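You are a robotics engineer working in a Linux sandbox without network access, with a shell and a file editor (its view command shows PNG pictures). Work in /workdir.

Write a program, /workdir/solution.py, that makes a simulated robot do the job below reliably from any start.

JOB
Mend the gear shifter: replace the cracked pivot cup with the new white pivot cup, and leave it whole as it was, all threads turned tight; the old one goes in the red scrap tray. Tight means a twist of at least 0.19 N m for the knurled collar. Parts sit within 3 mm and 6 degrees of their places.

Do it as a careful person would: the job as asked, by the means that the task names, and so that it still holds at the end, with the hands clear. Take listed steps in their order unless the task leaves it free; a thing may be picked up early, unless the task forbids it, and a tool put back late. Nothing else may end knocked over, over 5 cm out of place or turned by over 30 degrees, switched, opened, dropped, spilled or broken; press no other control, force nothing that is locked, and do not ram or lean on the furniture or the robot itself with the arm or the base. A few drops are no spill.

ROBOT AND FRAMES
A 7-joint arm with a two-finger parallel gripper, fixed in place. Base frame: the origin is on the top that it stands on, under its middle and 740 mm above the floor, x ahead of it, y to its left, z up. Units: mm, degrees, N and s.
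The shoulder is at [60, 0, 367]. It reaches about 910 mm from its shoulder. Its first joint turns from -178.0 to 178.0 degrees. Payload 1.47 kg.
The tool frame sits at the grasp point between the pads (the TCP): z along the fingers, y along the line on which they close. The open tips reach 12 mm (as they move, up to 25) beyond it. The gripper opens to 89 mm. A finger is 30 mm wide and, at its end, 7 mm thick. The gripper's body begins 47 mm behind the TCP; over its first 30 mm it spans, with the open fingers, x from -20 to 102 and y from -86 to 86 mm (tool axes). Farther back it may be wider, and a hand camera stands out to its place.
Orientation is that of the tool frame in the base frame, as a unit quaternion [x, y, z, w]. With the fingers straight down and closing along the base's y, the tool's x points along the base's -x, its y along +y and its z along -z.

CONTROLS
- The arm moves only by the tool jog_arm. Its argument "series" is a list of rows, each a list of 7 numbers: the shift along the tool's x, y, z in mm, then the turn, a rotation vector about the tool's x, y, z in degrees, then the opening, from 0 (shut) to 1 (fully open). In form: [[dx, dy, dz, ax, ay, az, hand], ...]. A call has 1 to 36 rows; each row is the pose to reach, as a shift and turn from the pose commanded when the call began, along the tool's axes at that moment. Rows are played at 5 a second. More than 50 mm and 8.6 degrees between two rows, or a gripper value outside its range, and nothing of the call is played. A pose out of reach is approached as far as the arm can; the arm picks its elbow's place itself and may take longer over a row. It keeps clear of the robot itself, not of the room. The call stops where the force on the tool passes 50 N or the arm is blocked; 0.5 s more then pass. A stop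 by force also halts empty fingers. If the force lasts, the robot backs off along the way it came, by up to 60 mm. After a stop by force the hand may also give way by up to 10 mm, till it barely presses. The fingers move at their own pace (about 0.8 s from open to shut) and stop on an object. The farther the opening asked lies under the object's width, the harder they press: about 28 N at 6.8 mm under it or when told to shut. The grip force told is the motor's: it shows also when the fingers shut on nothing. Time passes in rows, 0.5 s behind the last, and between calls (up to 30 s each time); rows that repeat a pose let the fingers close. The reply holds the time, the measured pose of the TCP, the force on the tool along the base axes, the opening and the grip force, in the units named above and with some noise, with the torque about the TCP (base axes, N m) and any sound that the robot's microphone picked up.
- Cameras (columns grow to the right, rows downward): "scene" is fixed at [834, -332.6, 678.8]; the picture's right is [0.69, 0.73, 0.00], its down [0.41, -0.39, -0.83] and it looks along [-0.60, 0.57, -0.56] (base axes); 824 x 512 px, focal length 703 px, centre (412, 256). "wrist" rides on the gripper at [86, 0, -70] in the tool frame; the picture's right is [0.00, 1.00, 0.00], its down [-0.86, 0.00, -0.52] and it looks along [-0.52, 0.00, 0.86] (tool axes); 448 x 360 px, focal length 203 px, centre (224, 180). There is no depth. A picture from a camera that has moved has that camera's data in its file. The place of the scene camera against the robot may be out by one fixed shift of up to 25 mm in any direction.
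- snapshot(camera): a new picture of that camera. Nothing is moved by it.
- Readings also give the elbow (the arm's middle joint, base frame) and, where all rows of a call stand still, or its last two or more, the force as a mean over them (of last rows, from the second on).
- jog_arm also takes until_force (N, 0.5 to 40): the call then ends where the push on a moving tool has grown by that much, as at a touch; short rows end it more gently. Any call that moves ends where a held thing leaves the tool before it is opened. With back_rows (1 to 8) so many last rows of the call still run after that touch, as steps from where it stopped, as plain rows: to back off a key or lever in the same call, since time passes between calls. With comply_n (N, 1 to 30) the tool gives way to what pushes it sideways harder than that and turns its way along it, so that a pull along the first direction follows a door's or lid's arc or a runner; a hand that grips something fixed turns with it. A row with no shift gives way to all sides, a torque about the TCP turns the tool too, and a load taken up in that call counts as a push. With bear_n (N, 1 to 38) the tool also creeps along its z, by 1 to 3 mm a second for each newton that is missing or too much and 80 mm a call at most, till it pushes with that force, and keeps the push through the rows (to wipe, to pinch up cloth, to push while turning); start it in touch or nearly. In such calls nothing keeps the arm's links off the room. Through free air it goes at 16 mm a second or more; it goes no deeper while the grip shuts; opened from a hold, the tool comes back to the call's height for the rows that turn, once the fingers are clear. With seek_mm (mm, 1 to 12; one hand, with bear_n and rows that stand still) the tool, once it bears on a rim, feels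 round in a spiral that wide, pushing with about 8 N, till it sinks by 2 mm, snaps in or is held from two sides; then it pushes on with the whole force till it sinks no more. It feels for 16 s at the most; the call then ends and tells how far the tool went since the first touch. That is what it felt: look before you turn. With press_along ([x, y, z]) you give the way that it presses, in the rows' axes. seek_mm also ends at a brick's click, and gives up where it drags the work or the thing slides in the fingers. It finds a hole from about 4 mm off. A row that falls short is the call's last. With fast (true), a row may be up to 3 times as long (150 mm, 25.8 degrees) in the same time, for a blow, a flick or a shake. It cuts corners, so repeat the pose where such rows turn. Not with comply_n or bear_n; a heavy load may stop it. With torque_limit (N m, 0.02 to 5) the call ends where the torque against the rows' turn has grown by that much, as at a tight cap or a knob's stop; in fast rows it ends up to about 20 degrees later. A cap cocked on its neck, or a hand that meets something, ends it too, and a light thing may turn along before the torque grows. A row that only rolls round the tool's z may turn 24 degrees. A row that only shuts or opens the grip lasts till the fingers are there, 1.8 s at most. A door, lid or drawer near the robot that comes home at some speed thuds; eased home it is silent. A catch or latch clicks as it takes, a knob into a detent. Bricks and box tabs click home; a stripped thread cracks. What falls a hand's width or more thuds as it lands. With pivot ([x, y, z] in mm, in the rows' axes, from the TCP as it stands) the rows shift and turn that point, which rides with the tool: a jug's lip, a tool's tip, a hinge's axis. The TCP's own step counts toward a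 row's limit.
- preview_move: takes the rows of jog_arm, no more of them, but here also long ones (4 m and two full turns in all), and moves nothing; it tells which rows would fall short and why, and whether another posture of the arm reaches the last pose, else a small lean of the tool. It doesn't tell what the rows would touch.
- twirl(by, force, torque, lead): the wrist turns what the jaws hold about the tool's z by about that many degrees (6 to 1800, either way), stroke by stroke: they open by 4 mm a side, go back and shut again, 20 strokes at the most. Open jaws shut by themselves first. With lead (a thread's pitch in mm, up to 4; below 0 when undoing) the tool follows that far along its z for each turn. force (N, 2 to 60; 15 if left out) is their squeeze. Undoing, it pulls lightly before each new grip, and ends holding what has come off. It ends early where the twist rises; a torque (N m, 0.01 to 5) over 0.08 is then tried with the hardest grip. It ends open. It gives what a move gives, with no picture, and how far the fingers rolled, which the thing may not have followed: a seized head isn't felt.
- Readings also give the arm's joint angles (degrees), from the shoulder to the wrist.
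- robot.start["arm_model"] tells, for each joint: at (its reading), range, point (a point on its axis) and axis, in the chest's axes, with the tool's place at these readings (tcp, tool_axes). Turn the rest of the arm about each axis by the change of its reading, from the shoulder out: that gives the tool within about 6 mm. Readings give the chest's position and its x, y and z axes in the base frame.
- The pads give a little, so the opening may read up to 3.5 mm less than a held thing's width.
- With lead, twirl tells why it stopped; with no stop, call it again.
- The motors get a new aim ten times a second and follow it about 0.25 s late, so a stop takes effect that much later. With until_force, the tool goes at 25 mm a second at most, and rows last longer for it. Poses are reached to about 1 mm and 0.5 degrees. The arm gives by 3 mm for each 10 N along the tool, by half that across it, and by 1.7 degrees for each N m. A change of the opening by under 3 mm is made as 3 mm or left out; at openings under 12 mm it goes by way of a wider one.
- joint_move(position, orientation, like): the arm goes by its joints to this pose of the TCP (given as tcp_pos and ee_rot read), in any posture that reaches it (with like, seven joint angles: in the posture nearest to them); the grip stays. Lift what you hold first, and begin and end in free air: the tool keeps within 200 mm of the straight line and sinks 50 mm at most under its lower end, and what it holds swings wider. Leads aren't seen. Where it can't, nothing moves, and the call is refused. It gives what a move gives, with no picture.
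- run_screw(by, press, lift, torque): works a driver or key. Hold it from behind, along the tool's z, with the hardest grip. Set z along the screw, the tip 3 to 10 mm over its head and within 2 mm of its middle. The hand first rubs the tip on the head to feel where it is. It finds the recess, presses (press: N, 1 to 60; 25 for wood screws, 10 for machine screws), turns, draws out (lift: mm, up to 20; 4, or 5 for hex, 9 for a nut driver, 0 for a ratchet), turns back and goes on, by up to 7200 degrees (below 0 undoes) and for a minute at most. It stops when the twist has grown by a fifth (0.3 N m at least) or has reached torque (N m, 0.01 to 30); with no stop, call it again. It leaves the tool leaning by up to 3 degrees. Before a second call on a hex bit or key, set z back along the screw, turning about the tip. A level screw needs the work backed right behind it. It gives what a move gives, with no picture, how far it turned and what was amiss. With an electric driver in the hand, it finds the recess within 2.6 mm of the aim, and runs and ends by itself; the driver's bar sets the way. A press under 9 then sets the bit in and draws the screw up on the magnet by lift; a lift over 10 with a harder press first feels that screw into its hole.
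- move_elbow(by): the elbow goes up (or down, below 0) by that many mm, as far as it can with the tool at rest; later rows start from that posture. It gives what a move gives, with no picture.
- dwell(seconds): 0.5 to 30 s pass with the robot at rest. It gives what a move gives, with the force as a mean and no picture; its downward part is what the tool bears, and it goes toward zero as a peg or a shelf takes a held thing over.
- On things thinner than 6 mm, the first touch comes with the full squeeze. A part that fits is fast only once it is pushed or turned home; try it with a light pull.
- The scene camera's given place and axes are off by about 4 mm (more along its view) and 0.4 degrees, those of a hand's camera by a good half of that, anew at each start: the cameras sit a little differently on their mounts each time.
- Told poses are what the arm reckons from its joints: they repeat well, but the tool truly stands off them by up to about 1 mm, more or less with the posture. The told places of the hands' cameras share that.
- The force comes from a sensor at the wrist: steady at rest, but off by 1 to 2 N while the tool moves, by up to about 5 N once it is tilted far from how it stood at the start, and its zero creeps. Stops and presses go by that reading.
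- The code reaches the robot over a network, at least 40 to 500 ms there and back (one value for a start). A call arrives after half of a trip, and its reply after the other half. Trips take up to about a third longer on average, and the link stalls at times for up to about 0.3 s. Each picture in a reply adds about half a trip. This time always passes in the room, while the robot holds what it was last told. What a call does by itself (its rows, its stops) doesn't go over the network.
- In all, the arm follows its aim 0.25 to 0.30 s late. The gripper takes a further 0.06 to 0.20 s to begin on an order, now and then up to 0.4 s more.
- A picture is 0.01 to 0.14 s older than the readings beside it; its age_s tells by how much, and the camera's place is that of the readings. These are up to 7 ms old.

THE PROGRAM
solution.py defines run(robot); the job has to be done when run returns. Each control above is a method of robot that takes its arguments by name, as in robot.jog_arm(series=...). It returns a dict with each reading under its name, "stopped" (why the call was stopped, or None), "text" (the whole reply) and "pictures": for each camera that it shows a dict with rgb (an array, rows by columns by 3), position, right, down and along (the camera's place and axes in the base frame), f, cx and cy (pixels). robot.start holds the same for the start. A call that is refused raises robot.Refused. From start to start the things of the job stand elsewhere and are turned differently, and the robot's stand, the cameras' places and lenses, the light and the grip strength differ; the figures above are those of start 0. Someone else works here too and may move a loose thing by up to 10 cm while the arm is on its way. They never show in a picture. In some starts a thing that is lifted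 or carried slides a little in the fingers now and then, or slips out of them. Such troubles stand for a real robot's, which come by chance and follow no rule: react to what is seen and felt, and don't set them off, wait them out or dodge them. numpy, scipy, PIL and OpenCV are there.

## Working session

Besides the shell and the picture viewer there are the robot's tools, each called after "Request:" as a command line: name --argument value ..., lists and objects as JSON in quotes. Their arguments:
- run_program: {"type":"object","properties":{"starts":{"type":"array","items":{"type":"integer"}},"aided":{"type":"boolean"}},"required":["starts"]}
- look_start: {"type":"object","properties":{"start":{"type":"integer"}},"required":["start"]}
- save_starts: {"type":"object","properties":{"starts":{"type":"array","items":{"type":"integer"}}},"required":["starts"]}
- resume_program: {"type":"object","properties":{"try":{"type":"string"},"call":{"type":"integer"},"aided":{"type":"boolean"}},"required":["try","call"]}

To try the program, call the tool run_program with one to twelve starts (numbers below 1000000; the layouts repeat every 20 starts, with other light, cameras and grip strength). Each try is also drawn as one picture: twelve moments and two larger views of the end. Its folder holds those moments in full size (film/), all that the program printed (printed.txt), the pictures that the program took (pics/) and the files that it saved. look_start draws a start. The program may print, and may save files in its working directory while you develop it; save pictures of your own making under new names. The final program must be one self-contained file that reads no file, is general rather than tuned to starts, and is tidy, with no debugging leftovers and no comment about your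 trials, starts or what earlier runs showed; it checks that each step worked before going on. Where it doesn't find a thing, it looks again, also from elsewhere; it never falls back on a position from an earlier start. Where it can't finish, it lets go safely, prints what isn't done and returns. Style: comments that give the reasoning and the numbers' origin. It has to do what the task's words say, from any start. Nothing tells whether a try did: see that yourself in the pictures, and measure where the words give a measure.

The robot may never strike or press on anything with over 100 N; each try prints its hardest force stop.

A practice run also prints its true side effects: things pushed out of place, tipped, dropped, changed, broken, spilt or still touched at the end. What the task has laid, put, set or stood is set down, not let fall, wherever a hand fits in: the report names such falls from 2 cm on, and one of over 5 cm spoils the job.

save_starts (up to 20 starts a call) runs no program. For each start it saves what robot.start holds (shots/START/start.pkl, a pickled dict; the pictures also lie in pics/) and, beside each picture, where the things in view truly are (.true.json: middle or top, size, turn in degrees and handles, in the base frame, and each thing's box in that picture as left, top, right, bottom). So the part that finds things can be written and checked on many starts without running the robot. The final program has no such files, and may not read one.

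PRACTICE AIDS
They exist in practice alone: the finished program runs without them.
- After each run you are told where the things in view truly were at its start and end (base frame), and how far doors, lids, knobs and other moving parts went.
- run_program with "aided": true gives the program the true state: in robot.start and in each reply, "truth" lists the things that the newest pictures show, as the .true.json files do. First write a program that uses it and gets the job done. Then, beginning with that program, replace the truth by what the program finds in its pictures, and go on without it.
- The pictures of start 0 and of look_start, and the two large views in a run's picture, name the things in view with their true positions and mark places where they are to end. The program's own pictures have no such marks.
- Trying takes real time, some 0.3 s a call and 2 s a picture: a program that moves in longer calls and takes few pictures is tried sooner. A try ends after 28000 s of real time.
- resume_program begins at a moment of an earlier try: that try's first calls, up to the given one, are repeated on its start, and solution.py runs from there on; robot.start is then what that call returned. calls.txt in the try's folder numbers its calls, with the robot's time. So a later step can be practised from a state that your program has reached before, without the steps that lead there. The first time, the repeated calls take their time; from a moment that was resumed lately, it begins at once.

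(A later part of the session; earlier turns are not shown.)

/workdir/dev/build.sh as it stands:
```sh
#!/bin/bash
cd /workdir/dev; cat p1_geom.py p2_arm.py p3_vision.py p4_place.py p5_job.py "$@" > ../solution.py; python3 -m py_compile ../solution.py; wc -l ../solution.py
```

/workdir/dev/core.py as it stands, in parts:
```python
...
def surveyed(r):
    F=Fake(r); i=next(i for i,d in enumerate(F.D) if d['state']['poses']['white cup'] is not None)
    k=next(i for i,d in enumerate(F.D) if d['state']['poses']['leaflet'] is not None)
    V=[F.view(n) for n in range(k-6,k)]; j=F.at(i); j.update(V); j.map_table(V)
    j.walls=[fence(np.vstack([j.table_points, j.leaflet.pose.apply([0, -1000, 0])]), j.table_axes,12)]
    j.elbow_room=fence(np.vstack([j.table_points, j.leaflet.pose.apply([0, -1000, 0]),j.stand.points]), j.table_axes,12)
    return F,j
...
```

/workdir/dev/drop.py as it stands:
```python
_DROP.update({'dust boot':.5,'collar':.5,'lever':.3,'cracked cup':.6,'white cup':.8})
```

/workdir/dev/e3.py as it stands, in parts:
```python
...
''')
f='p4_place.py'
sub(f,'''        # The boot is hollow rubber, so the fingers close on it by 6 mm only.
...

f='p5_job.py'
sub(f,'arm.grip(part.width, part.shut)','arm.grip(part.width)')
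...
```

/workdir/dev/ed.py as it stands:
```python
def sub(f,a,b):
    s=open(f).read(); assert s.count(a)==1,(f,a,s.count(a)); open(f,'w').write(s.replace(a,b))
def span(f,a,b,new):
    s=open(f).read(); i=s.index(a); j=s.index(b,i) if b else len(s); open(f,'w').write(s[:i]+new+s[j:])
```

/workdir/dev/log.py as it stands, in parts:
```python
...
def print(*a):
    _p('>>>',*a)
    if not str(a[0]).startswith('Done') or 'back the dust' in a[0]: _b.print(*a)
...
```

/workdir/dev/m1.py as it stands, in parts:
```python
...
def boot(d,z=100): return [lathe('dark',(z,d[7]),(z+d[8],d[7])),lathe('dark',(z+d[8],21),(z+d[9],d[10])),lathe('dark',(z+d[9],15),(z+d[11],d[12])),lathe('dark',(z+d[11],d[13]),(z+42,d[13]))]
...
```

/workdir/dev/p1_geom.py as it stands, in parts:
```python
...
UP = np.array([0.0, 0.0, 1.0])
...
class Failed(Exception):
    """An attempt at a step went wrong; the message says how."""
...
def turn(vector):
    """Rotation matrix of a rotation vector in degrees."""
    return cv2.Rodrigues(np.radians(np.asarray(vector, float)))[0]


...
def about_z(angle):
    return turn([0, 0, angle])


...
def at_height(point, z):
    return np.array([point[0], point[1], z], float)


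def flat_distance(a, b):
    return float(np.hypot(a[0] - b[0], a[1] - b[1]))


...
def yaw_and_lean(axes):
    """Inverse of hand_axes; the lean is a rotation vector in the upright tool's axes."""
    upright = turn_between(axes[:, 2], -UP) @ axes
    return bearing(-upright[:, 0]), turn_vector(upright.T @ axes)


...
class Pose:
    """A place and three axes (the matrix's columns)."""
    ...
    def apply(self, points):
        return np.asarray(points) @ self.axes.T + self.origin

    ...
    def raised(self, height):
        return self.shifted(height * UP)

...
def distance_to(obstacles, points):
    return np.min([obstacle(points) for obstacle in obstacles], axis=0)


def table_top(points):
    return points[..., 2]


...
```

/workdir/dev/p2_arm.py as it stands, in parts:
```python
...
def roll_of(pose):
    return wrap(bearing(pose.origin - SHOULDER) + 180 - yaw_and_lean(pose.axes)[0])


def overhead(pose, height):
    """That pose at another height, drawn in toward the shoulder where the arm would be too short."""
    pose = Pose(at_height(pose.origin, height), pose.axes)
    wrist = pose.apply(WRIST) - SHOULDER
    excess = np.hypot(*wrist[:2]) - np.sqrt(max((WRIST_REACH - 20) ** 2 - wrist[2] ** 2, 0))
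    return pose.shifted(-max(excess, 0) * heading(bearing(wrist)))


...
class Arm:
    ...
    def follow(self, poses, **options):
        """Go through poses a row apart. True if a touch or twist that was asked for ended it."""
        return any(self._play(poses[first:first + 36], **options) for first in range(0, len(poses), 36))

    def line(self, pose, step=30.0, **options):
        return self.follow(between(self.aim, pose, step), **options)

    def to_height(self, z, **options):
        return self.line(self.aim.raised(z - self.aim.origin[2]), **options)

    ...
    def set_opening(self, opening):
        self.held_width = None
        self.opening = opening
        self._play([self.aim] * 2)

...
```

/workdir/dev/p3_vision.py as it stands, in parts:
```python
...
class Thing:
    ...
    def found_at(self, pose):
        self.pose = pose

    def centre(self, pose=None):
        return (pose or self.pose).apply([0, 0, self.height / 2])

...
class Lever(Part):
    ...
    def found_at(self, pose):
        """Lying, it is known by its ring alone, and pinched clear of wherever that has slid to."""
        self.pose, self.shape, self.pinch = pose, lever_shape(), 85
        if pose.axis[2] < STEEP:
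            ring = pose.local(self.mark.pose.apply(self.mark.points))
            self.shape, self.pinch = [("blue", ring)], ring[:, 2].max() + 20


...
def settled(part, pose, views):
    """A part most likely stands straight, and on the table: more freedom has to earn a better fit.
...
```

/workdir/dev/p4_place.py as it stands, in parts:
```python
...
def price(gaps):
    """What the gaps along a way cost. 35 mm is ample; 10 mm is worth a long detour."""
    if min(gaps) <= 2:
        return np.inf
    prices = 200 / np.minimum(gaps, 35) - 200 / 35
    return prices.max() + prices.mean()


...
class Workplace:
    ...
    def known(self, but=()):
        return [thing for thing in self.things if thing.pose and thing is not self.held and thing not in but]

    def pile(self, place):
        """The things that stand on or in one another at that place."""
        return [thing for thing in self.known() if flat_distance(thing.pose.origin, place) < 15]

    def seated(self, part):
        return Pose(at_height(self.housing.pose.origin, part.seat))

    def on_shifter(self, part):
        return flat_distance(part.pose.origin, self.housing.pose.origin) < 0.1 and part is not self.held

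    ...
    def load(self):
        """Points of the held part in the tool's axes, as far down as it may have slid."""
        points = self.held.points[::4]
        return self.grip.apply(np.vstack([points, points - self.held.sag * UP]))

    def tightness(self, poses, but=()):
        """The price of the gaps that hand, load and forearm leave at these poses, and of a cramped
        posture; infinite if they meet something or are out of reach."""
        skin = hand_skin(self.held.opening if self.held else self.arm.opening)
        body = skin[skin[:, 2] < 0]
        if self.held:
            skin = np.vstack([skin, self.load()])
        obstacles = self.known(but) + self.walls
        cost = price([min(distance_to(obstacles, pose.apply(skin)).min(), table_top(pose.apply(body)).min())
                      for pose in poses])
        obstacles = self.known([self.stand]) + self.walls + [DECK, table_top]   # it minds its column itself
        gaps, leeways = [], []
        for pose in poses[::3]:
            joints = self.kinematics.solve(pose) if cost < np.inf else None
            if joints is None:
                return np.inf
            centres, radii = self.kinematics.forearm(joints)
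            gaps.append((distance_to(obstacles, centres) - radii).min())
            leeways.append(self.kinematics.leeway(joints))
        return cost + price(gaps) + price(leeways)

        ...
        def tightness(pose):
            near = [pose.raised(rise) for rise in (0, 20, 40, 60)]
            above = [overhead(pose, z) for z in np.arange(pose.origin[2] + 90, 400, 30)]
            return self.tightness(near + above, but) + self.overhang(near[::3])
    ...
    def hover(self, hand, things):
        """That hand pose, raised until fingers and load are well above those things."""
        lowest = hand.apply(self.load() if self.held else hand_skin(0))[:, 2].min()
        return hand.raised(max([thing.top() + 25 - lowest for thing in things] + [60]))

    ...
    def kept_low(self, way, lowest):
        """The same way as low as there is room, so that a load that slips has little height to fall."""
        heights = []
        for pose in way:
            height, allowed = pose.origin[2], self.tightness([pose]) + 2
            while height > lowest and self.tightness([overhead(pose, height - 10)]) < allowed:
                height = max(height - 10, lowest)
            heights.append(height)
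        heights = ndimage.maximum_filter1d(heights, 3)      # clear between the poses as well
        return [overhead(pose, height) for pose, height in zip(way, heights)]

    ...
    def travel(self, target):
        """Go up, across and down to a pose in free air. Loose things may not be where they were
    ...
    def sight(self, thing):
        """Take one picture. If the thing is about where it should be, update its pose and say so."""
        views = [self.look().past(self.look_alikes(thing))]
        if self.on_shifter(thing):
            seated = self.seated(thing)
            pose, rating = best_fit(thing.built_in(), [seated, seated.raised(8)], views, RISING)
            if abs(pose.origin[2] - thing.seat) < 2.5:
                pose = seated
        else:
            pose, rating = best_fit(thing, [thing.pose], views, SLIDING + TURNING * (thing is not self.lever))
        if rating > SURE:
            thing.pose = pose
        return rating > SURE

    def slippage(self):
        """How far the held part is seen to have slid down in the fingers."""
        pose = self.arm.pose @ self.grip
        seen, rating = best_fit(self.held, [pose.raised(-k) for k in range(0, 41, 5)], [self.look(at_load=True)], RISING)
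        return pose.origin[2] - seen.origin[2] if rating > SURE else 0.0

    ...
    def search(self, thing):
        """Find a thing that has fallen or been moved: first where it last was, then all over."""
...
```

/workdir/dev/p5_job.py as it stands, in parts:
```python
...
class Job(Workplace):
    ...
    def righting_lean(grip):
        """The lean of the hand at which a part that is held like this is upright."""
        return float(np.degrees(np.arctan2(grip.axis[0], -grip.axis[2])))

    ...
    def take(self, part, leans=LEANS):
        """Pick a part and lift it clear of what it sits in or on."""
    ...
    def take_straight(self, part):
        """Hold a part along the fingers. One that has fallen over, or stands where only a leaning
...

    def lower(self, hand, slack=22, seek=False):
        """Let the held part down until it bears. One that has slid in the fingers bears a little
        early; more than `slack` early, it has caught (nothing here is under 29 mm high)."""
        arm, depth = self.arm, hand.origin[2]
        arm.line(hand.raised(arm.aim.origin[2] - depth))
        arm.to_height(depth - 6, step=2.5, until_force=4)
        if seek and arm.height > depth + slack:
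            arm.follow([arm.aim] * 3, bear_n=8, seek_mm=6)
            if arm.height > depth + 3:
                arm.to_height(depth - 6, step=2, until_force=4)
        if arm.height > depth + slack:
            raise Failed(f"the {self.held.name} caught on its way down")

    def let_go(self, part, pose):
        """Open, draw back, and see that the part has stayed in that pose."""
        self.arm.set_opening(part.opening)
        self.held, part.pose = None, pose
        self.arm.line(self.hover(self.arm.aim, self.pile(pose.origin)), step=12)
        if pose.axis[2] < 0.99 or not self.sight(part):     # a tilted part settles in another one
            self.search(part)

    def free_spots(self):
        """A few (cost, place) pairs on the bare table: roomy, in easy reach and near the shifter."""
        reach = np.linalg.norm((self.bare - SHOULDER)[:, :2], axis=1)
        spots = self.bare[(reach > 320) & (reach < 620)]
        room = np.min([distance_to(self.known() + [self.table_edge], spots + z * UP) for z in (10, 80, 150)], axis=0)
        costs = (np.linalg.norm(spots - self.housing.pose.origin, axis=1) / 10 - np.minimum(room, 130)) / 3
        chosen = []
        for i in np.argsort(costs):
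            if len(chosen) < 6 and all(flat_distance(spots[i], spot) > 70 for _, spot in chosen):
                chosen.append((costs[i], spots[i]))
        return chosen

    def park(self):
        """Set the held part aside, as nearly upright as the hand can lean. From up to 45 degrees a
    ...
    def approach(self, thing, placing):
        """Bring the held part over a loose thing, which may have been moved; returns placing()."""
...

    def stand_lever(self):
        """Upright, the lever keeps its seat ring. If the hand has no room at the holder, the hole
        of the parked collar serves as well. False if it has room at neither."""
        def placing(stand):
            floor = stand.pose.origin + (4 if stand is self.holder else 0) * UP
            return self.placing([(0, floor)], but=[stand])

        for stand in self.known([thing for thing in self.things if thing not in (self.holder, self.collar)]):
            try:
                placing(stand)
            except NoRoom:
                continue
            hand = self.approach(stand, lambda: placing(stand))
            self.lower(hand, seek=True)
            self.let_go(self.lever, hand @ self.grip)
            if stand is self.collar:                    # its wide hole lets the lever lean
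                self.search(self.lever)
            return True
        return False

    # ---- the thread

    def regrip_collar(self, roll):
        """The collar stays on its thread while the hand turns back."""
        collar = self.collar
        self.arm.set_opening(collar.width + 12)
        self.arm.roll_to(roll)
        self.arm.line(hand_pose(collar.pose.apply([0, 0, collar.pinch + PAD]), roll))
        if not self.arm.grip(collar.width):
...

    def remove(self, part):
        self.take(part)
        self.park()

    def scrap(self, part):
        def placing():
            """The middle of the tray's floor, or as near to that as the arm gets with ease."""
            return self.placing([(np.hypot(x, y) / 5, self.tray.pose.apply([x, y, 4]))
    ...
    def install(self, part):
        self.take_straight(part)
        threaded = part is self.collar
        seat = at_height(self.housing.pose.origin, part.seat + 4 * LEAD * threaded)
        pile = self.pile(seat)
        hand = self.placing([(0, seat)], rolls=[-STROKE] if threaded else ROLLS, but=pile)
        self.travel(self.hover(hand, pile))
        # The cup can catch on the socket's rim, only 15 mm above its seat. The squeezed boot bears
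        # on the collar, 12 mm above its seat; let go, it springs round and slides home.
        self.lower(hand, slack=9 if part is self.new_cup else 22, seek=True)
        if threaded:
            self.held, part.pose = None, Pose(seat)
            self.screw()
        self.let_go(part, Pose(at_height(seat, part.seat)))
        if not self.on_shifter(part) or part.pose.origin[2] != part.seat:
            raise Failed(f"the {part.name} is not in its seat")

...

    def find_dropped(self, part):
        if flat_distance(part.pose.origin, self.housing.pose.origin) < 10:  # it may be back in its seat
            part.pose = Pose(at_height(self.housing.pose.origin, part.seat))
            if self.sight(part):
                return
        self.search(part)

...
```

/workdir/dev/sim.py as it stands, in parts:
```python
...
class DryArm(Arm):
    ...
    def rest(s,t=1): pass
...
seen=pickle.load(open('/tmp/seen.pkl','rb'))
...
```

```bash
cd /workdir/dev; python3 - <<'E'
from ed import *
sub('p4_place.py','''        seated = self.seated(thing)
        in_seat = np.linalg.norm(thing.centre(pose) - thing.centre(seated)) < 2.5 and pose.axis[2] > 0.999
        return seated if in_seat else pose, rating
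''','''        return self.snapped(thing, pose), rating
''')
sub('p4_place.py','''            if abs(pose.origin[2] - thing.seat) < 2.5:
                pose = seated
''','''            pose = self.snapped(thing, pose)
''')
sub('p4_place.py','''    def on_shifter(self, part):''','''    def snapped(self, part, pose):
        """Within 2.5 mm and 2.5 degrees, which the job allows, a part is on the axis or in its seat."""
        seat = self.seated(part)
        if flat_distance(part.centre(pose), seat.origin) > 2.5 or pose.axis[2] < np.cos(np.radians(2.5)):
            return pose
        rise = pose.origin[2] - part.seat
        return seat.raised(rise) if abs(rise) > 2.5 else seat

    def on_shifter(self, part):''')
sub('p4_place.py','''            while height > lowest and self.tightness([overhead(pose, height - 10)]) < allowed:
                height = max(height - 10, lowest)
''','''            floor = max(lowest, height + 25 - table_top(pose.apply(self.load())).min())
            while height > floor and self.tightness([overhead(pose, height - 10)]) < allowed:
                height = max(height - 10, floor)
''')
span('p5_job.py','    def lower(','    def free_spots(','''    def lower(self, hand, slack=22, seek=False):
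        """Let the held part down until it bears. One that has slid in the fingers bears a little
        early; more than `slack` early, it has caught (nothing here is under 29 mm high)."""
        arm, depth = self.arm, hand.origin[2]
        arm.line(hand.raised(arm.aim.origin[2] - depth))
        arm.to_height(depth - 6, step=2.5, until_force=4)
        if self.held is self.lever and arm.height > depth + slack:      # it alone can slide that far
            depth += self.slippage()
        if seek and arm.height > depth + slack:
            arm.follow([arm.aim] * 3, bear_n=8, seek_mm=6, press_along=(-UP @ arm.aim.axes).tolist())
            if arm.height > depth + 3:
                arm.to_height(depth - 6, step=2, until_force=4)
        if arm.height > depth + slack:
            raise Failed(f"the {self.held.name} caught on its way down")

    def let_go(self, part, pose, settles=False):
        """Open, draw back, and see that the part has stayed in that pose, or how it has settled."""
        self.arm.set_opening(part.opening)
        self.held, part.pose = None, pose
        self.arm.line(self.hover(self.arm.aim, self.pile(pose.origin)), step=12)
        if settles or pose.axis[2] < 0.99 or not self.sight(part):
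            self.search(part)

''')
span('p5_job.py','    def stand_lever(','    # ---- the thread','''    def stand_lever(self):
        """Upright, the lever keeps its seat ring. If the hand has no room at the holder, the hole
        of the parked collar serves as well. Picked up lying, it goes into the shifter's socket,
        which is wider, and high enough for a leaning hand. False if there is no room."""
        def placing(stand):
            floor = {self.holder: 4, self.collar: 0, self.housing: self.lever.seat}[stand]
            return self.placing([(0, stand.pose.origin + floor * UP)], but=self.pile(stand.pose.origin))

        straight = abs(self.righting_lean(self.grip)) < 3
        for stand in (self.holder, self.collar) if straight else (self.housing,):
            if not stand.pose or stand.pose.axis[2] < STEEP:
                continue
            try:
                hand = placing(stand)
            except NoRoom:
                continue
            if straight:
                hand = self.approach(stand, lambda: placing(stand))
            else:
                self.travel(self.hover(hand, self.pile(stand.pose.origin)))
            self.lower(hand, seek=True)
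            self.let_go(self.lever, hand @ self.grip, settles=stand is not self.holder)
            return True
        return False

''')
sub('p5_job.py','''    def remove(self, part):
        self.take(part)
        self.park()
''','''    def remove(self, part):
        if part is self.lever:
            self.take_straight(part)
        else:
            self.take(part)
        self.park()
''')
sub('p5_job.py','''        self.let_go(part, Pose(at_height(seat, part.seat)))''','''        self.let_go(part, self.seated(part))''')
sub('p5_job.py','''            part.pose = Pose(at_height(self.housing.pose.origin, part.seat))
''','''            part.found_at(self.seated(part))
''')
sub('p5_job.py','''    def find_dropped(self, part):
''','''    def find_dropped(self, part):
        self.arm.rest(3)                                # it may still be rolling
''')
E
cat > t19.py <<'E'
# dry run of righting a fallen lever at random places
exec(open('sim.py').read().split("for s in map(int")[0])
rng=np.random.default_rng(int(sys.argv[1]))
for s in map(int,sys.argv[1:]):
  for rep in range(3):
    F,j=surveyed(seen[s]); j.arm=DryArm(j); j.held=None
    j.old_cup.pose=j.seated(j.old_cup); j.collar.pose=j.boot.pose=j.lever.pose=None
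    j.sight=lambda t:True; j.search=lambda t:t.found_at(t.pose)
    while True:
        k=rng.random(); c=at_height(j.housing.pose.origin*k+(1-k)*j.holder.pose.origin+rng.normal(0,50,3),13); A=about_z(rng.random()*360)@turn([88,0,0]); p=Pose(c-64*A[:,2],A)
        if distance_to(j.known()+[j.table_edge],p.apply(j.lever.points)).min()>0: break
    j.lever.mark.pose=p@Pose([0,0,62]); j.lever.found_at(p); t=time.time(); o=[]
    try:
        j.take(j.lever); o.append('lean %.0f right %.0f'%(yaw_and_lean(j.arm.aim.axes)[1][1],j.righting_lean(j.grip))); o.append(j.stand_lever()); o.append('roll %.0f q %s'%(roll_of(j.arm.aim),j.arm.joints.round()))
    except Failed as e: o.append(e)
    print(s,c.round(),'gap %.0f'%distance_to(j.known([j.lever]),p.apply([[0,0,95]])).min(),*o,'elb %.0f'%max([r[0] for r in j.arm.rec]),'!'*any(len(r)==2 for r in j.arm.rec),'%.0fs'%(time.time()-t),flush=True)
E
python3 t19.py 0 1 3 4 5 > /tmp/a.txt 2>&1 & python3 t19.py 7 9 12 15 17 > /tmp/b.txt 2>&1; wait; cat /tmp/a.txt /tmp/b.txt
```

```text
0 [432. -22.  13.] gap 44 lean 0 right -88 True roll 0 q [ 16.  53.  -0.  69.   0. 146.  -0.] elb -43  1s
0 [575.  91.  13.] gap 25 the hand has no room there elb -46  0s
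0 [533.  97.  13.] gap 57 lean 0 right 88 True roll -108 q [ -19.   34.   -0.  113.   44.  112. -158.] elb -46  2s
1 [521. 166.  13.] gap 51 lean 0 right 88 True roll -123 q [ -12.   35.   -0.  112.   33.  117. -163.] elb 4  3s
1 [495. 104.  13.] gap 54 lean 0 right 88 True roll -123 q [ -12.   35.   -0.  112.   33.  117. -163.] elb 4  3s
1 [498.  35.  13.] gap 42 lean 15 right -73 True roll 0 q [ 18.  33.   0.  97.   0. 123.   0.] elb 4  2s
3 [ 453. -211.   13.] gap 56 lean 0 right 88 True roll -124 q [ -67.   30.   -1.  120.   29.  115. -166.] elb -48  3s
3 [ 300. -266.   13.] gap 19 the hand has no room there elb -48  0s
3 [ 405. -190.   13.] gap 52 lean -33 right 55 True roll -64 q [ -78.  -25.   -6.  171.   53.   69. -146.] elb -12  5s
4 [  57. -566.   13.] gap 58 lean -25 right 63 True roll -62 q [-131.    4.   -2.  149.   75.   68. -150.] elb -78  2s
4 [-118. -509.   13.] gap 27 lean 0 right 88 True roll -93 q [-137.   32.   -0.  117.   56.  106. -155.] elb -134  2s
4 [ -20. -518.   13.] gap 53 lean -25 right 63 True roll -62 q [-131.    4.   -2.  149.   75.   68. -150.] elb -134  1s
5 [187. 273.  13.] gap 61 lean -25 right 63 True roll -62 q [   1.   13.   -0.  137.   78.   65. -146.] elb -68  2s
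5 [357. 272.  13.] gap 34 lean 55 right -33 True roll 0 q [27. 35.  0. 85. -0. 92. -0.] elb -121  2s
5 [269. 141.  13.] gap 25 the hand has no room there elb -156  0s
7 [299. 102.  13.] gap 64 lean -25 right 63 True roll -62 q [ -13.    9.   -1.  143.   77.   66. -148.] elb -41  1s
7 [282.  79.  13.] gap 47 lean -33 right 55 True roll -62 q [  -9.    4.   -1.  144.   73.   59. -141.] elb 49  8s
7 [310.  52.  13.] gap 36 lean 0 right 88 True roll 78 q [ 52.  28.   1. 125. -69.  98. 155.] elb 11  6s
9 [499.  98.  13.] gap 36 lean 0 right 88 True roll -124 q [ -23.   34.   -1.  114.   32.  116. -164.] elb 23  4s
9 [446.  27.  13.] gap 28 lean -33 right 55 True roll -63 q [ -30.  -19.   -5.  168.   59.   66. -145.] elb 40  7s
9 [529.  78.  13.] gap 43 lean 55 right -33 True roll 0 q [  9.   2.   0. 133.   0.  78.   0.] elb 23  4s
12 [484.   5.  13.] gap 9 the hand has no room there elb -97  0s
12 [488.  46.  13.] gap 19 the hand has no room there elb -97  0s
12 [473. -85.  13.] gap 26 lean 45 right 133 False roll 150 q [ -4.  44.  -0.  99. -15.  81. 167.] elb -96  1s
15 [142. 254.  13.] gap 44 lean -33 right 55 True roll -62 q [  42.    8.   -0.  138.   74.   58. -140.] elb -121  1s
15 [224. 266.  13.] gap 44 lean -33 right 55 True roll -62 q [  42.    8.   -0.  138.   74.   58. -140.] elb -119  2s
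15 [103. 273.  13.] gap 55 lean -25 right 63 True roll -62 q [  38.   12.   -0.  138.   78.   65. -147.] elb -99  2s
17 [365. -96.  13.] gap 61 lean -25 right 63 True roll -62 q [ -50.   13.   -0.  137.   78.   65. -146.] elb -197  1s
17 [318. -43.  13.] gap 13 the hand has no room there elb -264  1s
17 [363.  12.  13.] gap 55 lean -33 right 55 True roll -62 q [ -47.    9.   -0.  138.   74.   58. -139.] elb -181  2s
```

```bash
cd /workdir/dev; python3 - <<'E'
from ed import *
sub('p4_place.py','''        obstacles = self.known(but) + self.walls
        cost = price([min(distance_to(obstacles, pose.apply(skin)).min(), table_top(pose.apply(body)).min())
                      for pose in poses])
''','''        obstacles, ground = self.known(but) + self.walls, [table_top] + [self.housing] * (self.housing in but)
        cost = price([min(distance_to(obstacles, pose.apply(skin)).min(), distance_to(ground, pose.apply(body)).min())
                      for pose in poses])
''')
sub('p4_place.py','body = skin[skin[:, 2] < 0]','body = skin[skin[:, 2] < -10]')
E
python3 drops.py 009 010 011 012 013 014 015 017 | grep -B1 REAL | cut -c1-200; ./build.sh log.py drop.py
```

```text
013_start62
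   #265 s33 dust boot REAL | T - | True [470.7, 136.6, 7.5] tilt 90.0 yaw 89 | insp 2 | the dust boot caught on its way down.
--
013_start66
   #105 s15 collar REAL | T - | - | insp 0 | ok
   #316 s41 dust boot REAL | T - | True [-112.8, -575.4, 0.0] tilt 0.0 yaw -1 | insp 1 | ok
--
013_start70
   #44 s13 dust boot REAL | T - | False [592.0, -253.2, 0.0] tilt 0.0 yaw 0 | insp 2 | the dust boot is nowhere to be seen.
--
   #261 s42 cracked cup foot 83 | T  [797.0, -124.0, 19.0] 93.0 90 [0.0, 38.0] | True [811.0, -123.9, 19.4] tilt 90.0 yaw -177 | insp 1 | the cracked cup caught on its way down
   #307 s54 cracked cup REAL | T  [442.0, -20.0, 15.0] 0.0 90 [-1.0, 31.0] | True [442.8, -5.0, 15.1] tilt 90.0 yaw -90 | insp 1 | the arm fell short (out of reach).
--
   #122 s17 lever foot 75 | T  [549.0, -389.0, 13.0] -130.0 88 [-6.0, 32.0] | True [509.5, -352.7, 14.7] tilt 90.0 yaw -42 | insp 1 | the part slipped out of the fingers.
   #153 s24 lever REAL | T  [594.0, -433.0, 12.0] 152.0 96 [-8.0, 31.0] | False [521.5, -372.3, 0.0] tilt 0.0 yaw 0 | insp 1 | the lever is nowhere to be seen.
--
015_start124
   #159 s26 cracked cup REAL | T  [-39.0, -515.0, 15.0] -136.0 0 [0.0, 29.0] | True [-38.8, -514.5, 0.0] tilt 0.0 yaw -4 | insp 1 | ok
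--
017_start145
   #212 s32 lever REAL | T  [201.0, 189.0, 68.0] -160.0 0 [4.0, 133.0] | True [201.3, 189.2, 3.8] tilt 0.0 yaw 16 | insp 1 | ok
017_start146
   #269 s36 dust boot REAL | T  [-37.0, -511.0, 20.0] -111.0 122 [-22.0, 63.0] | True [-51.3, -501.1, 31.1] tilt 123.0 yaw -33 | insp 2 | ok
--
017_start155
   #210 s34 collar REAL | T  [59.0, 350.0, 18.0] -17.0 0 [0.0, 36.0] | True [58.6, 350.5, 0.0] tilt 0.0 yaw -2 | insp 2 | ok
1722 ../solution.py
```

Request:
run_program --starts '[100,101,102,104,105,106,107,108,112,114,116,118]' --aided true

```text
start 100: the program ran to its end; ended at 1104 s after 500 calls; force stops 0; side effects: none; picture: runs/018_start100/film.png
truly, at the start (base frame, mm): white pivot cup middle [530.0, 184.0, 15.0], turned -166.0 degrees; shift lever middle [380.0, 90.0, 102.0], turned 0.0 degrees; rubber dust boot middle [380.0, 90.0, 121.0], turned 0.0 degrees; knurled collar middle [380.0, 90.0, 94.0], turned 0.0 degrees; scrap top [60.0, 360.0, 4.0], turned 0.0 degrees; lever holder middle [650.0, 110.0, 20.0], turned 0.0 degrees
truly, at the end (base frame, mm): shift lever middle [380.0, 90.0, 102.0], turned 19.0 degrees; rubber dust boot middle [380.0, 90.0, 121.0], turned 0.0 degrees; knurled collar middle [380.0, 90.0, 94.0], turned -30.0 degrees; cracked pivot cup middle [59.0, 363.0, 19.0], turned 99.0 degrees; scrap top [60.0, 360.0, 4.0], turned 0.0 degrees; leaflet middle [381.0, 419.0, 133.0], turned -1.0 degrees; lever holder middle [650.0, 110.0, 20.0], turned 0.0 degrees
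Attempt 1 failed: the part slipped out of the fingers.
Attempt 1 failed: the part slipped out of the fingers.
Attempt 1 failed: the part slipped out of the fingers.
Attempt 1 failed: the part slipped out of the fingers.
Attempt 1 failed: the part slipped out of the fingers.
Done: put back the dust boot.
cpu 90 snaps 84

start 101: the program ran to its end; ended at 995 s after 474 calls; force stops 0; side effects: none; picture: runs/018_start101/film.png
truly, at the start (base frame, mm): white pivot cup middle [471.0, 189.0, 15.0], turned 19.0 degrees; shift lever middle [330.0, 90.0, 102.0], turned 0.0 degrees; rubber dust boot middle [330.0, 90.0, 121.0], turned 0.0 degrees; knurled collar middle [330.0, 90.0, 94.0], turned 0.0 degrees; scrap top [10.0, 360.0, 4.0], turned 0.0 degrees; leaflet middle [458.0, 348.0, 133.0], turned 5.0 degrees; red scrap tray middle [10.0, 360.0, 15.0], turned 0.0 degrees
truly, at the end (base frame, mm): shift lever middle [330.0, 90.0, 102.0], turned 15.0 degrees; rubber dust boot middle [491.0, 90.0, 20.0], turned -159.0 degrees; knurled collar middle [330.0, 90.0, 94.0], turned -126.0 degrees; cracked pivot cup middle [9.0, 362.0, 19.0], turned 78.0 degrees; scrap top [10.0, 360.0, 4.0], turned 0.0 degrees; lever holder middle [600.0, 110.0, 20.0], turned 0.0 degrees; leaflet middle [458.0, 348.0, 133.0], turned 5.0 degrees
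Attempt 1 failed: the part slipped out of the fingers.
Attempt 1 failed: the part slipped out of the fingers.
Attempt 1 failed: the part slipped out of the fingers.
Attempt 1 failed: the part slipped out of the fingers.
Attempt 2 failed: the dust boot caught on its way down.
Attempt 3 failed: the dust boot caught on its way down.
Attempt 4 failed: the dust boot caught on its way down.
Attempt 5 failed: the dust boot caught on its way down.
Not done: put back the dust boot.
cpu 110 snaps 76

start 102: the program ran to its end; ended at 453 s after 227 calls; force stops 2, the hardest at 51 N; side effects: none; picture: runs/018_start102/film.png
truly, at the start (base frame, mm): white pivot cup middle [541.0, 140.0, 15.0], turned 7.0 degrees; shift lever middle [380.0, 40.0, 102.0], turned 0.0 degrees; rubber dust boot middle [380.0, 40.0, 121.0], turned 0.0 degrees; knurled collar middle [380.0, 40.0, 94.0], turned 0.0 degrees; scrap top [60.0, 310.0, 4.0], turned 0.0 degrees
truly, at the end (base frame, mm): white pivot cup middle [541.0, 140.0, 15.0], turned 7.0 degrees; shift lever middle [384.0, 43.0, 109.0], turned -8.0 degrees; blue seat ring middle [385.0, 43.0, 107.0], turned -7.0 degrees; rubber dust boot middle [376.0, 211.0, 21.0], turned 15.0 degrees; knurled collar middle [637.0, 211.0, 18.0], turned 106.0 degrees; cracked pivot cup middle [380.0, 40.0, 82.0], turned -7.0 degrees; scrap top [60.0, 310.0, 4.0], turned 0.0 degrees; lever holder middle [650.0, 60.0, 20.0], turned 0.0 degrees; leaflet middle [420.0, 420.0, 133.0], turned -2.0 degrees
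Attempt 1 failed: the part slipped out of the fingers.
Attempt 1 failed: the part slipped out of the fingers.
Attempt 2 failed: the arm fell short (stopped in row 4: the force on the tool passed its limit at 51 N (the readings are from after the stop); the commanded pose is now the measured one).
Attempt 3 failed: the arm fell short (stopped in row 2: the force on the tool passed its limit at 51 N (the readings are from after the stop); the commanded pose is now the measured one).
Attempt 4 failed: the arm fell short (out of reach).
Attempt 5 failed: the arm fell short (out of reach).
Not done: lift out the lever with its seat ring; put the cracked cup in the scrap tray; put in the white cup; put back the lever with its seat ring; screw the collar on tight; put back the dust boot.
cpu 35 snaps 41

start 104: the program ran to its end; ended at 982 s after 501 calls; force stops 0; side effects: none; picture: runs/018_start104/film.png
truly, at the start (base frame, mm): white pivot cup middle [205.0, -513.0, 15.0], turned 29.0 degrees; shift lever middle [-10.0, -380.0, 102.0], turned -90.0 degrees; rubber dust boot middle [-10.0, -380.0, 121.0], turned -90.0 degrees; knurled collar middle [-10.0, -380.0, 94.0], turned -90.0 degrees; scrap top [260.0, -60.0, 4.0], turned -90.0 degrees; leaflet middle [366.0, -404.0, 133.0], turned -93.0 degrees; lever holder middle [10.0, -650.0, 20.0], turned -90.0 degrees
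truly, at the end (base frame, mm): shift lever middle [-10.0, -380.0, 102.0], turned -89.0 degrees; rubber dust boot middle [-10.0, -380.0, 121.0], turned -164.0 degrees; knurled collar middle [-10.0, -380.0, 94.0], turned 32.0 degrees; cracked pivot cup middle [278.0, -81.0, 19.0], turned 28.0 degrees; scrap top [260.0, -60.0, 4.0], turned -90.0 degrees; leaflet middle [366.0, -404.0, 133.0], turned -93.0 degrees
Attempt 1 failed: the part slipped out of the fingers.
Attempt 1 failed: the part slipped out of the fingers.
Attempt 1 failed: the part slipped out of the fingers.
Attempt 1 failed: the part slipped out of the fingers.
Done: put back the dust boot.
cpu 73 snaps 74

start 105: the program ran to its end; ended at 838 s after 418 calls; force stops 0; side effects: none; picture: runs/018_start105/film.png
truly, at the start (base frame, mm): white pivot cup middle [330.0, 108.0, 15.0], turned 102.0 degrees; shift lever middle [470.0, 210.0, 102.0], turned 180.0 degrees; rubber dust boot middle [470.0, 210.0, 121.0], turned 180.0 degrees; knurled collar middle [470.0, 210.0, 94.0], turned 180.0 degrees; scrap top [790.0, -60.0, 4.0], turned 180.0 degrees; lever holder middle [200.0, 190.0, 20.0], turned 180.0 degrees
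truly, at the end (base frame, mm): shift lever middle [471.0, 210.0, 102.0], turned -161.0 degrees; rubber dust boot middle [470.0, 210.0, 121.0], turned -13.0 degrees; cracked pivot cup middle [769.0, -60.0, 19.0], turned 148.0 degrees; scrap top [790.0, -60.0, 4.0], turned 180.0 degrees; lever holder middle [200.0, 190.0, 20.0], turned 180.0 degrees; leaflet middle [457.0, -132.0, 133.0], turned -168.0 degrees
Attempt 1 failed: the part slipped out of the fingers.
Attempt 1 failed: the part slipped out of the fingers.
Attempt 2 failed: the dust boot caught on its way down.
Attempt 3 failed: the part slipped out of the fingers.
Done: put back the dust boot.
cpu 52 snaps 64

start 106: the program ran to its end; ended at 1095 s after 445 calls; force stops 0; side effects: none; picture: runs/018_start106/film.png
truly, at the start (base frame, mm): white pivot cup middle [137.0, -495.0, 15.0], turned 123.0 degrees; shift lever middle [-10.0, -380.0, 102.0], turned -90.0 degrees; rubber dust boot middle [-10.0, -380.0, 121.0], turned -90.0 degrees; knurled collar middle [-10.0, -380.0, 94.0], turned -90.0 degrees; scrap top [260.0, -60.0, 4.0], turned -90.0 degrees; leaflet middle [312.0, -489.0, 133.0], turned -89.0 degrees; red scrap tray middle [260.0, -60.0, 15.0], turned -90.0 degrees
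truly, at the end (base frame, mm): white pivot cup middle [-10.0, -380.0, 81.0], turned -126.0 degrees; shift lever middle [12.0, -530.0, 13.0], turned -10.0 degrees; blue seat ring middle [18.0, -489.0, 15.0], turned -161.0 degrees; rubber dust boot middle [-112.0, -573.0, 21.0], turned -98.0 degrees; knurled collar middle [128.0, -593.0, 18.0], turned -84.0 degrees; cracked pivot cup middle [277.0, -82.0, 19.0], turned 20.0 degrees; scrap top [260.0, -60.0, 4.0], turned -90.0 degrees
Attempt 1 failed: the part slipped out of the fingers.
Attempt 1 failed: the part slipped out of the fingers.
Attempt 1 failed: the part slipped out of the fingers.
Attempt 1 failed: the part slipped out of the fingers.
Attempt 1 failed: the part slipped out of the fingers.
Attempt 2 failed: the hand has no room there.
Attempt 3 failed: the hand has no room there.
Attempt 4 failed: the hand has no room there.
Attempt 5 failed: the hand has no room there.
Not done: put back the lever with its seat ring; screw the collar on tight; put back the dust boot.
cpu 99 snaps 84

start 107: the program ran to its end; ended at 402 s after 179 calls; force stops 0; side effects: none; picture: runs/018_start107/film.png
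truly, at the start (base frame, mm): shift lever middle [470.0, 110.0, 102.0], turned 180.0 degrees; rubber dust boot middle [470.0, 110.0, 121.0], turned 180.0 degrees; knurled collar middle [470.0, 110.0, 94.0], turned 180.0 degrees; scrap top [790.0, -160.0, 4.0], turned 180.0 degrees
truly, at the end (base frame, mm): shift lever middle [470.0, 110.0, 102.0], turned 180.0 degrees; rubber dust boot middle [1017.0, -110.0, 21.0], turned -158.0 degrees; knurled collar middle [470.0, 110.0, 94.0], turned 180.0 degrees; scrap top [790.0, -160.0, 4.0], turned 180.0 degrees
Attempt 1 failed: the part slipped out of the fingers.
Attempt 2 failed: the hand has no room there.
Attempt 3 failed: the hand has no room there.
Attempt 4 failed: the hand has no room there.
Attempt 5 failed: the hand has no room there.
Not done: take off the dust boot; unscrew the collar; lift out the lever with its seat ring; put the cracked cup in the scrap tray; put in the white cup; put back the lever with its seat ring; screw the collar on tight; put back the dust boot.
cpu 49 snaps 59

start 108: the program ran to its end; ended at 1159 s after 633 calls; force stops 0; side effects: none; picture: runs/018_start108/film.png
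truly, at the start (base frame, mm): white pivot cup middle [91.0, -697.0, 15.0], turned -178.0 degrees; shift lever middle [-10.0, -380.0, 102.0], turned -90.0 degrees; rubber dust boot middle [-10.0, -380.0, 121.0], turned -90.0 degrees; knurled collar middle [-10.0, -380.0, 94.0], turned -90.0 degrees; scrap top [260.0, -60.0, 4.0], turned -90.0 degrees; leaflet middle [337.0, -400.0, 133.0], turned -99.0 degrees
truly, at the end (base frame, mm): shift lever middle [-10.0, -381.0, 102.0], turned -89.0 degrees; rubber dust boot middle [234.0, -501.0, 35.0], turned -91.0 degrees; knurled collar middle [-10.0, -380.0, 94.0], turned 31.0 degrees; cracked pivot cup middle [277.0, -82.0, 19.0], turned 18.0 degrees; scrap top [260.0, -60.0, 4.0], turned -90.0 degrees
Attempt 1 failed: the part slipped out of the fingers.
Attempt 1 failed: the part slipped out of the fingers.
Attempt 1 failed: the part slipped out of the fingers.
Attempt 2 failed: the dust boot could not be gripped.
Attempt 3 failed: the dust boot is nowhere to be seen.
Attempt 4 failed: the dust boot is nowhere to be seen.
Attempt 5 failed: the dust boot is nowhere to be seen.
Not done: put back the dust boot.
cpu 76 snaps 126

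start 112: the program ran to its end; ended at 810 s after 410 calls; force stops 0; side effects: none; picture: runs/018_start112/film.png
truly, at the start (base frame, mm): white pivot cup middle [516.0, 22.0, 15.0], turned -66.0 degrees; shift lever middle [330.0, -10.0, 102.0], turned 0.0 degrees; rubber dust boot middle [330.0, -10.0, 121.0], turned 0.0 degrees; knurled collar middle [330.0, -10.0, 94.0], turned 0.0 degrees; lever holder middle [600.0, 10.0, 20.0], turned 0.0 degrees
truly, at the end (base frame, mm): shift lever middle [330.0, -10.0, 102.0], turned 0.0 degrees; rubber dust boot middle [330.0, -10.0, 121.0], turned 2.0 degrees; knurled collar middle [330.0, -10.0, 94.0], turned 121.0 degrees; lever holder middle [600.0, 10.0, 20.0], turned 0.0 degrees; leaflet middle [454.0, 305.0, 133.0], turned -10.0 degrees
Attempt 1 failed: the part slipped out of the fingers.
Attempt 1 failed: the part slipped out of the fingers.
Attempt 1 failed: the part slipped out of the fingers.
Attempt 1 failed: the part slipped out of the fingers.
Attempt 1 failed: the part slipped out of the fingers.
Done: put back the dust boot.
cpu 46 snaps 50

start 114: the program ran to its end; ended at 455 s after 204 calls; force stops 0; side effects: none; picture: runs/018_start114/film.png
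truly, at the start (base frame, mm): white pivot cup middle [739.0, -33.0, 15.0], turned 51.0 degrees; shift lever middle [262.0, -134.0, 102.0], turned -45.0 degrees; rubber dust boot middle [262.0, -134.0, 121.0], turned -45.0 degrees; knurled collar middle [262.0, -134.0, 94.0], turned -45.0 degrees; lever holder middle [467.0, -311.0, 20.0], turned -45.0 degrees; leaflet middle [493.0, 88.0, 133.0], turned -42.0 degrees
truly, at the end (base frame, mm): white pivot cup middle [739.0, -33.0, 15.0], turned 51.0 degrees; shift lever middle [467.0, -311.0, 68.0], turned -49.0 degrees; blue seat ring middle [467.0, -311.0, 67.0], turned -49.0 degrees; rubber dust boot middle [611.0, -243.0, 21.0], turned -35.0 degrees; knurled collar middle [472.0, -163.0, 18.0], turned 63.0 degrees; cracked pivot cup middle [281.0, 202.0, 15.0], turned -86.0 degrees; scrap top [226.0, 283.0, 4.0], turned -45.0 degrees
Attempt 1 failed: the part slipped out of the fingers.
Attempt 2 failed: the hand has no room there.
Attempt 3 failed: the hand has no room there.
Attempt 4 failed: the hand has no room there.
Attempt 5 failed: the hand has no room there.
Not done: put the cracked cup in the scrap tray; put in the white cup; put back the lever with its seat ring; screw the collar on tight; put back the dust boot.
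cpu 58 snaps 42

start 116: the program ran to its end; ended at 606 s after 311 calls; force stops 0; side effects: none; picture: runs/018_start116/film.png
truly, at the start (base frame, mm): white pivot cup middle [95.0, -614.0, 15.0], turned 98.0 degrees; shift lever middle [-10.0, -380.0, 102.0], turned -90.0 degrees; rubber dust boot middle [-10.0, -380.0, 121.0], turned -90.0 degrees; knurled collar middle [-10.0, -380.0, 94.0], turned -90.0 degrees; scrap top [260.0, -60.0, 4.0], turned -90.0 degrees; leaflet middle [310.0, -400.0, 133.0], turned -99.0 degrees
truly, at the end (base frame, mm): shift lever middle [-10.0, -380.0, 102.0], turned -87.0 degrees; rubber dust boot middle [-10.0, -380.0, 121.0], turned -91.0 degrees; knurled collar middle [-10.0, -380.0, 94.0], turned 136.0 degrees; cracked pivot cup middle [278.0, -81.0, 19.0], turned 11.0 degrees; scrap top [260.0, -60.0, 4.0], turned -90.0 degrees; leaflet middle [310.0, -400.0, 133.0], turned -99.0 degrees; lever holder middle [10.0, -650.0, 20.0], turned -90.0 degrees
Attempt 1 failed: the part slipped out of the fingers.
Attempt 1 failed: the part slipped out of the fingers.
Attempt 1 failed: the part slipped out of the fingers.
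Done: put back the dust boot.
cpu 31 snaps 41

start 118: the program ran to its end; ended at 1158 s after 583 calls; force stops 1, the hardest at 50 N; side effects: none; picture: runs/018_start118/film.png
truly, at the start (base frame, mm): white pivot cup middle [376.0, 209.0, 15.0], turned 114.0 degrees; shift lever middle [380.0, 90.0, 102.0], turned 0.0 degrees; rubber dust boot middle [380.0, 90.0, 121.0], turned 0.0 degrees; knurled collar middle [380.0, 90.0, 94.0], turned 0.0 degrees; scrap top [60.0, 360.0, 4.0], turned 0.0 degrees; leaflet middle [506.0, 388.0, 133.0], turned 14.0 degrees; lever holder middle [650.0, 110.0, 20.0], turned 0.0 degrees
truly, at the end (base frame, mm): shift lever middle [380.0, 90.0, 102.0], turned 28.0 degrees; rubber dust boot middle [380.0, 90.0, 121.0], turned -2.0 degrees; knurled collar middle [380.0, 90.0, 94.0], turned -43.0 degrees; cracked pivot cup middle [59.0, 363.0, 19.0], turned 73.0 degrees; scrap top [60.0, 360.0, 4.0], turned 0.0 degrees; leaflet middle [506.0, 388.0, 133.0], turned 14.0 degrees; lever holder middle [650.0, 110.0, 20.0], turned 0.0 degrees
Attempt 1 failed: the part slipped out of the fingers.
Attempt 1 failed: the part slipped out of the fingers.
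Attempt 2 failed: the arm fell short (the force on the tool passed its limit at 50 N (the readings are from after the stop); the commanded pose is now the measured one).
Attempt 1 failed: the part slipped out of the fingers.
Attempt 1 failed: the part slipped out of the fingers.
Attempt 1 failed: the part slipped out of the fingers.
Attempt 1 failed: the part slipped out of the fingers.
Attempt 1 failed: the part slipped out of the fingers.
Done: put back the dust boot.
cpu 112 snaps 97
```

```bash
cd /workdir/dev; python3 drops.py 018 | cut -c1-220
```

```text
018_start100
   #103 s15 collar foot 60 | T  [443.0, 265.0, 18.0] 134.0 180 [0.0, 36.0] | True [442.8, 264.4, 36.0] tilt 180.0 yaw 22 | insp 2 | ok
   #180 s30 lever foot 105 | T  [650.0, 110.0, 68.0] 14.0 0 [4.0, 133.0] | True [649.9, 110.8, 4.1] tilt 0.0 yaw 0 | insp 1 | ok
   #229 s38 cracked cup foot 98 | T  [215.0, 228.0, 15.0] 50.0 0 [0.0, 29.0] | True [215.3, 228.4, 0.0] tilt 0.0 yaw 0 | insp 1 | ok
   #285 s50 white cup foot 60 | T  [522.0, 187.0, 15.0] -167.0 0 [0.0, 29.0] | True [521.2, 187.5, 1.6] tilt 0.0 yaw 3 | insp 1 | ok
   #351 s61 collar foot 74 | T  [553.0, 101.0, 18.0] -82.0 180 [0.0, 36.0] | True [553.0, 100.0, 36.0] tilt 180.0 yaw -7 | insp 3 | ok
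018_start101
   #44 s13 dust boot foot 196 | T  [330.0, 90.0, 121.0] 1.0 0 [100.0, 142.0] | True [330.1, 90.7, 100.0] tilt 0.0 yaw 0 | insp 1 | ok
   #195 s31 white cup foot 117 | T  [447.0, 154.0, 15.0] -81.0 180 [0.0, 29.0] | True [448.1, 154.1, 29.0] tilt 180.0 yaw -3 | insp 3 | ok
   #314 s56 lever foot 90 | T  [601.0, 110.0, 68.0] 4.0 0 [4.0, 133.0] | True [601.0, 110.0, 4.7] tilt 0.0 yaw 0 | insp 1 | ok
   #415 s67 dust boot foot 115 | T  [534.0, 20.0, 21.0] -160.0 180 [0.0, 42.0] | True [534.1, 19.6, 28.3] tilt 0.0 yaw 0 | insp 1 | the dust boot caught on its way down.
018_start102
   #46 s13 dust boot foot 45 | T  [387.0, 199.0, 21.0] 27.0 0 [0.0, 42.0] | True [386.3, 199.1, 0.0] tilt 0.0 yaw -0 | insp 1 | ok
   #150 s22 lever foot 145 | T - | - | insp 0 | the arm fell short (stopped in row 4: 
018_start104
   #43 s13 dust boot foot 185 | T  [95.0, -334.0, 20.0] -58.0 122 [-18.0, 59.0] | True [109.5, -324.1, 32.1] tilt 121.6 yaw -143 | insp 2 | ok
   #151 s25 collar foot 167 | T  [167.0, -312.0, 18.0] -71.0 0 [0.0, 36.0] | - | insp 0 | ok
   #247 s32 cracked cup foot 147 | T  [271.0, -87.0, 19.0] 12.0 0 [4.0, 33.0] | True [271.6, -87.3, 3.9] tilt 0.0 yaw -8 | insp 1 | ok
   #300 s41 white cup foot 106 | T  [-10.0, -380.0, 81.0] -8.0 0 [66.0, 95.0] | - | insp 0 | ok
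018_start105
   #164 s24 white cup foot 119 | T  [467.0, 207.0, 92.0] 120.0 47 [69.0, 116.0] | True [475.0, 213.9, 83.0] tilt 47.2 yaw -141 | insp 2 | ok
   #309 s44 dust boot foot 78 | T  [651.0, 27.0, 21.0] -160.0 180 [0.0, 42.0] | True [650.9, 27.1, 27.4] tilt 0.0 yaw -1 | insp 1 | the dust boot caught on its way down.
   #357 s52 dust boot REAL | T  [624.0, 102.0, 20.0] 138.0 122 [-25.0, 65.0] | True [606.0, 98.0, 31.2] tilt 121.4 yaw 14 | insp 2 | ok
018_start106
   #46 s13 dust boot foot 45 | T  [-112.0, -574.0, 21.0] -98.0 0 [0.0, 42.0] | True [-112.5, -573.8, 0.0] tilt 0.0 yaw 2 | insp 1 | ok
   #132 s20 collar foot 177 | T  [128.0, -593.0, 18.0] -84.0 0 [0.0, 36.0] | - | insp 0 | ok
   #174 s24 lever foot 106 | T  [10.0, -650.0, 68.0] -74.0 0 [4.0, 133.0] | - | insp 0 | ok
   #230 s33 white cup foot 117 | T  [90.0, -433.0, 15.0] 91.0 90 [-5.0, 35.0] | True [105.2, -433.0, 15.5] tilt 90.8 yaw -179 | insp 4 | ok
   #368 s59 lever foot 85 | T  [12.0, -530.0, 13.0] -10.0 87 [-6.0, 32.0] | True [6.8, -591.5, 11.8] tilt 88.6 yaw 84 | insp 1 | the hand has no room there.
018_start107
   #44 s13 dust boot foot 162 | T  [1017.0, -110.0, 21.0] -158.0 0 [0.0, 42.0] | False [554.3, 67.9, 0.0] tilt 0.0 yaw 0 | insp 1 | the hand has no room there.
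018_start108
   #45 s13 dust boot REAL | T  [125.0, -537.0, 21.0] -76.0 0 [0.0, 42.0] | True [125.4, -536.6, 0.0] tilt 0.0 yaw 4 | insp 1 | ok
   #132 s20 collar foot 196 | T  [-10.0, -380.0, 100.0] 130.0 0 [82.0, 118.0] | True [-10.0, -379.9, 82.2] tilt 0.0 yaw 0 | insp 1 | ok
   #338 s45 dust boot foot 156 | T  [211.0, -491.0, 35.0] -88.0 46 [-3.0, 73.0] | False [52.5, -450.3, 0.0] tilt 0.0 yaw 0 | insp 2 | the dust boot could not be gripped.
018_start112
   #42 s13 dust boot foot 176 | T  [519.0, -114.0, 21.0] -12.0 0 [0.0, 42.0] | - | insp 0 | ok
   #117 s17 collar foot 186 | T  [360.0, 146.0, 18.0] 124.0 0 [0.0, 36.0] | - | insp 0 | ok
   #200 s24 cracked cup foot 117 | T  [330.0, -10.0, 81.0] 5.0 0 [66.0, 95.0] | True [330.2, -9.9, 66.0] tilt 0.0 yaw 0 | insp 1 | ok
   #258 s35 white cup foot 106 | T  [330.0, -10.0, 81.0] -98.0 0 [66.0, 95.0] | - | insp 0 | ok
   #317 s43 collar foot 184 | T  [330.0, -10.0, 94.0] 121.0 0 [76.0, 112.0] | - | insp 0 | ok
018_start114
   #138 s20 cracked cup REAL | T  [281.0, 202.0, 15.0] -86.0 0 [0.0, 29.0] | True [281.0, 202.1, 0.0] tilt 0.0 yaw -14 | insp 1 | the hand has no room there.
018_start116
   #42 s13 dust boot foot 177 | T  [-112.0, -572.0, 21.0] -97.0 0 [0.0, 42.0] | - | insp 0 | ok
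   #153 s22 cracked cup foot 126 | T  [278.0, -81.0, 19.0] 11.0 0 [4.0, 33.0] | - | insp 0 | ok
   #214 s31 lever foot 127 | T  [-10.0, -380.0, 102.0] -86.0 0 [37.0, 166.0] | - | insp 0 | ok
018_start118
   #43 s13 dust boot foot 164 | T  [565.0, -12.0, 21.0] -18.0 0 [0.0, 42.0] | - | insp 0 | ok
   #119 s17 collar foot 96 | T  [613.0, 284.0, 18.0] 105.0 180 [0.0, 36.0] | True [613.3, 283.4, 36.0] tilt 180.0 yaw 25 | insp 1 | the arm fell short (the force on the t
   #238 s38 cracked cup foot 67 | T  [60.0, 361.0, 19.0] 73.0 0 [4.0, 33.0] | True [60.0, 361.1, 4.5] tilt 0.0 yaw 17 | insp 1 | ok
   #323 s56 white cup foot 119 | T  [380.0, 90.0, 81.0] -157.0 0 [66.0, 95.0] | - | insp 0 | ok
   #357 s61 lever foot 80 | T  [650.0, 110.0, 68.0] 24.0 0 [4.0, 133.0] | True [649.8, 110.5, 4.0] tilt 0.0 yaw 0 | insp 1 | ok
   #406 s69 collar foot 96 | T  [442.0, 215.0, 18.0] 78.0 180 [0.0, 36.0] | True [441.8, 214.6, 36.0] tilt 180.0 yaw 13 | insp 3 | ok
   #549 s90 dust boot foot 60 | T  [566.0, -11.0, 21.0] -19.0 0 [0.0, 42.0] | True [566.5, -11.4, 0.0] tilt 0.0 yaw -4 | insp 1 | ok
```

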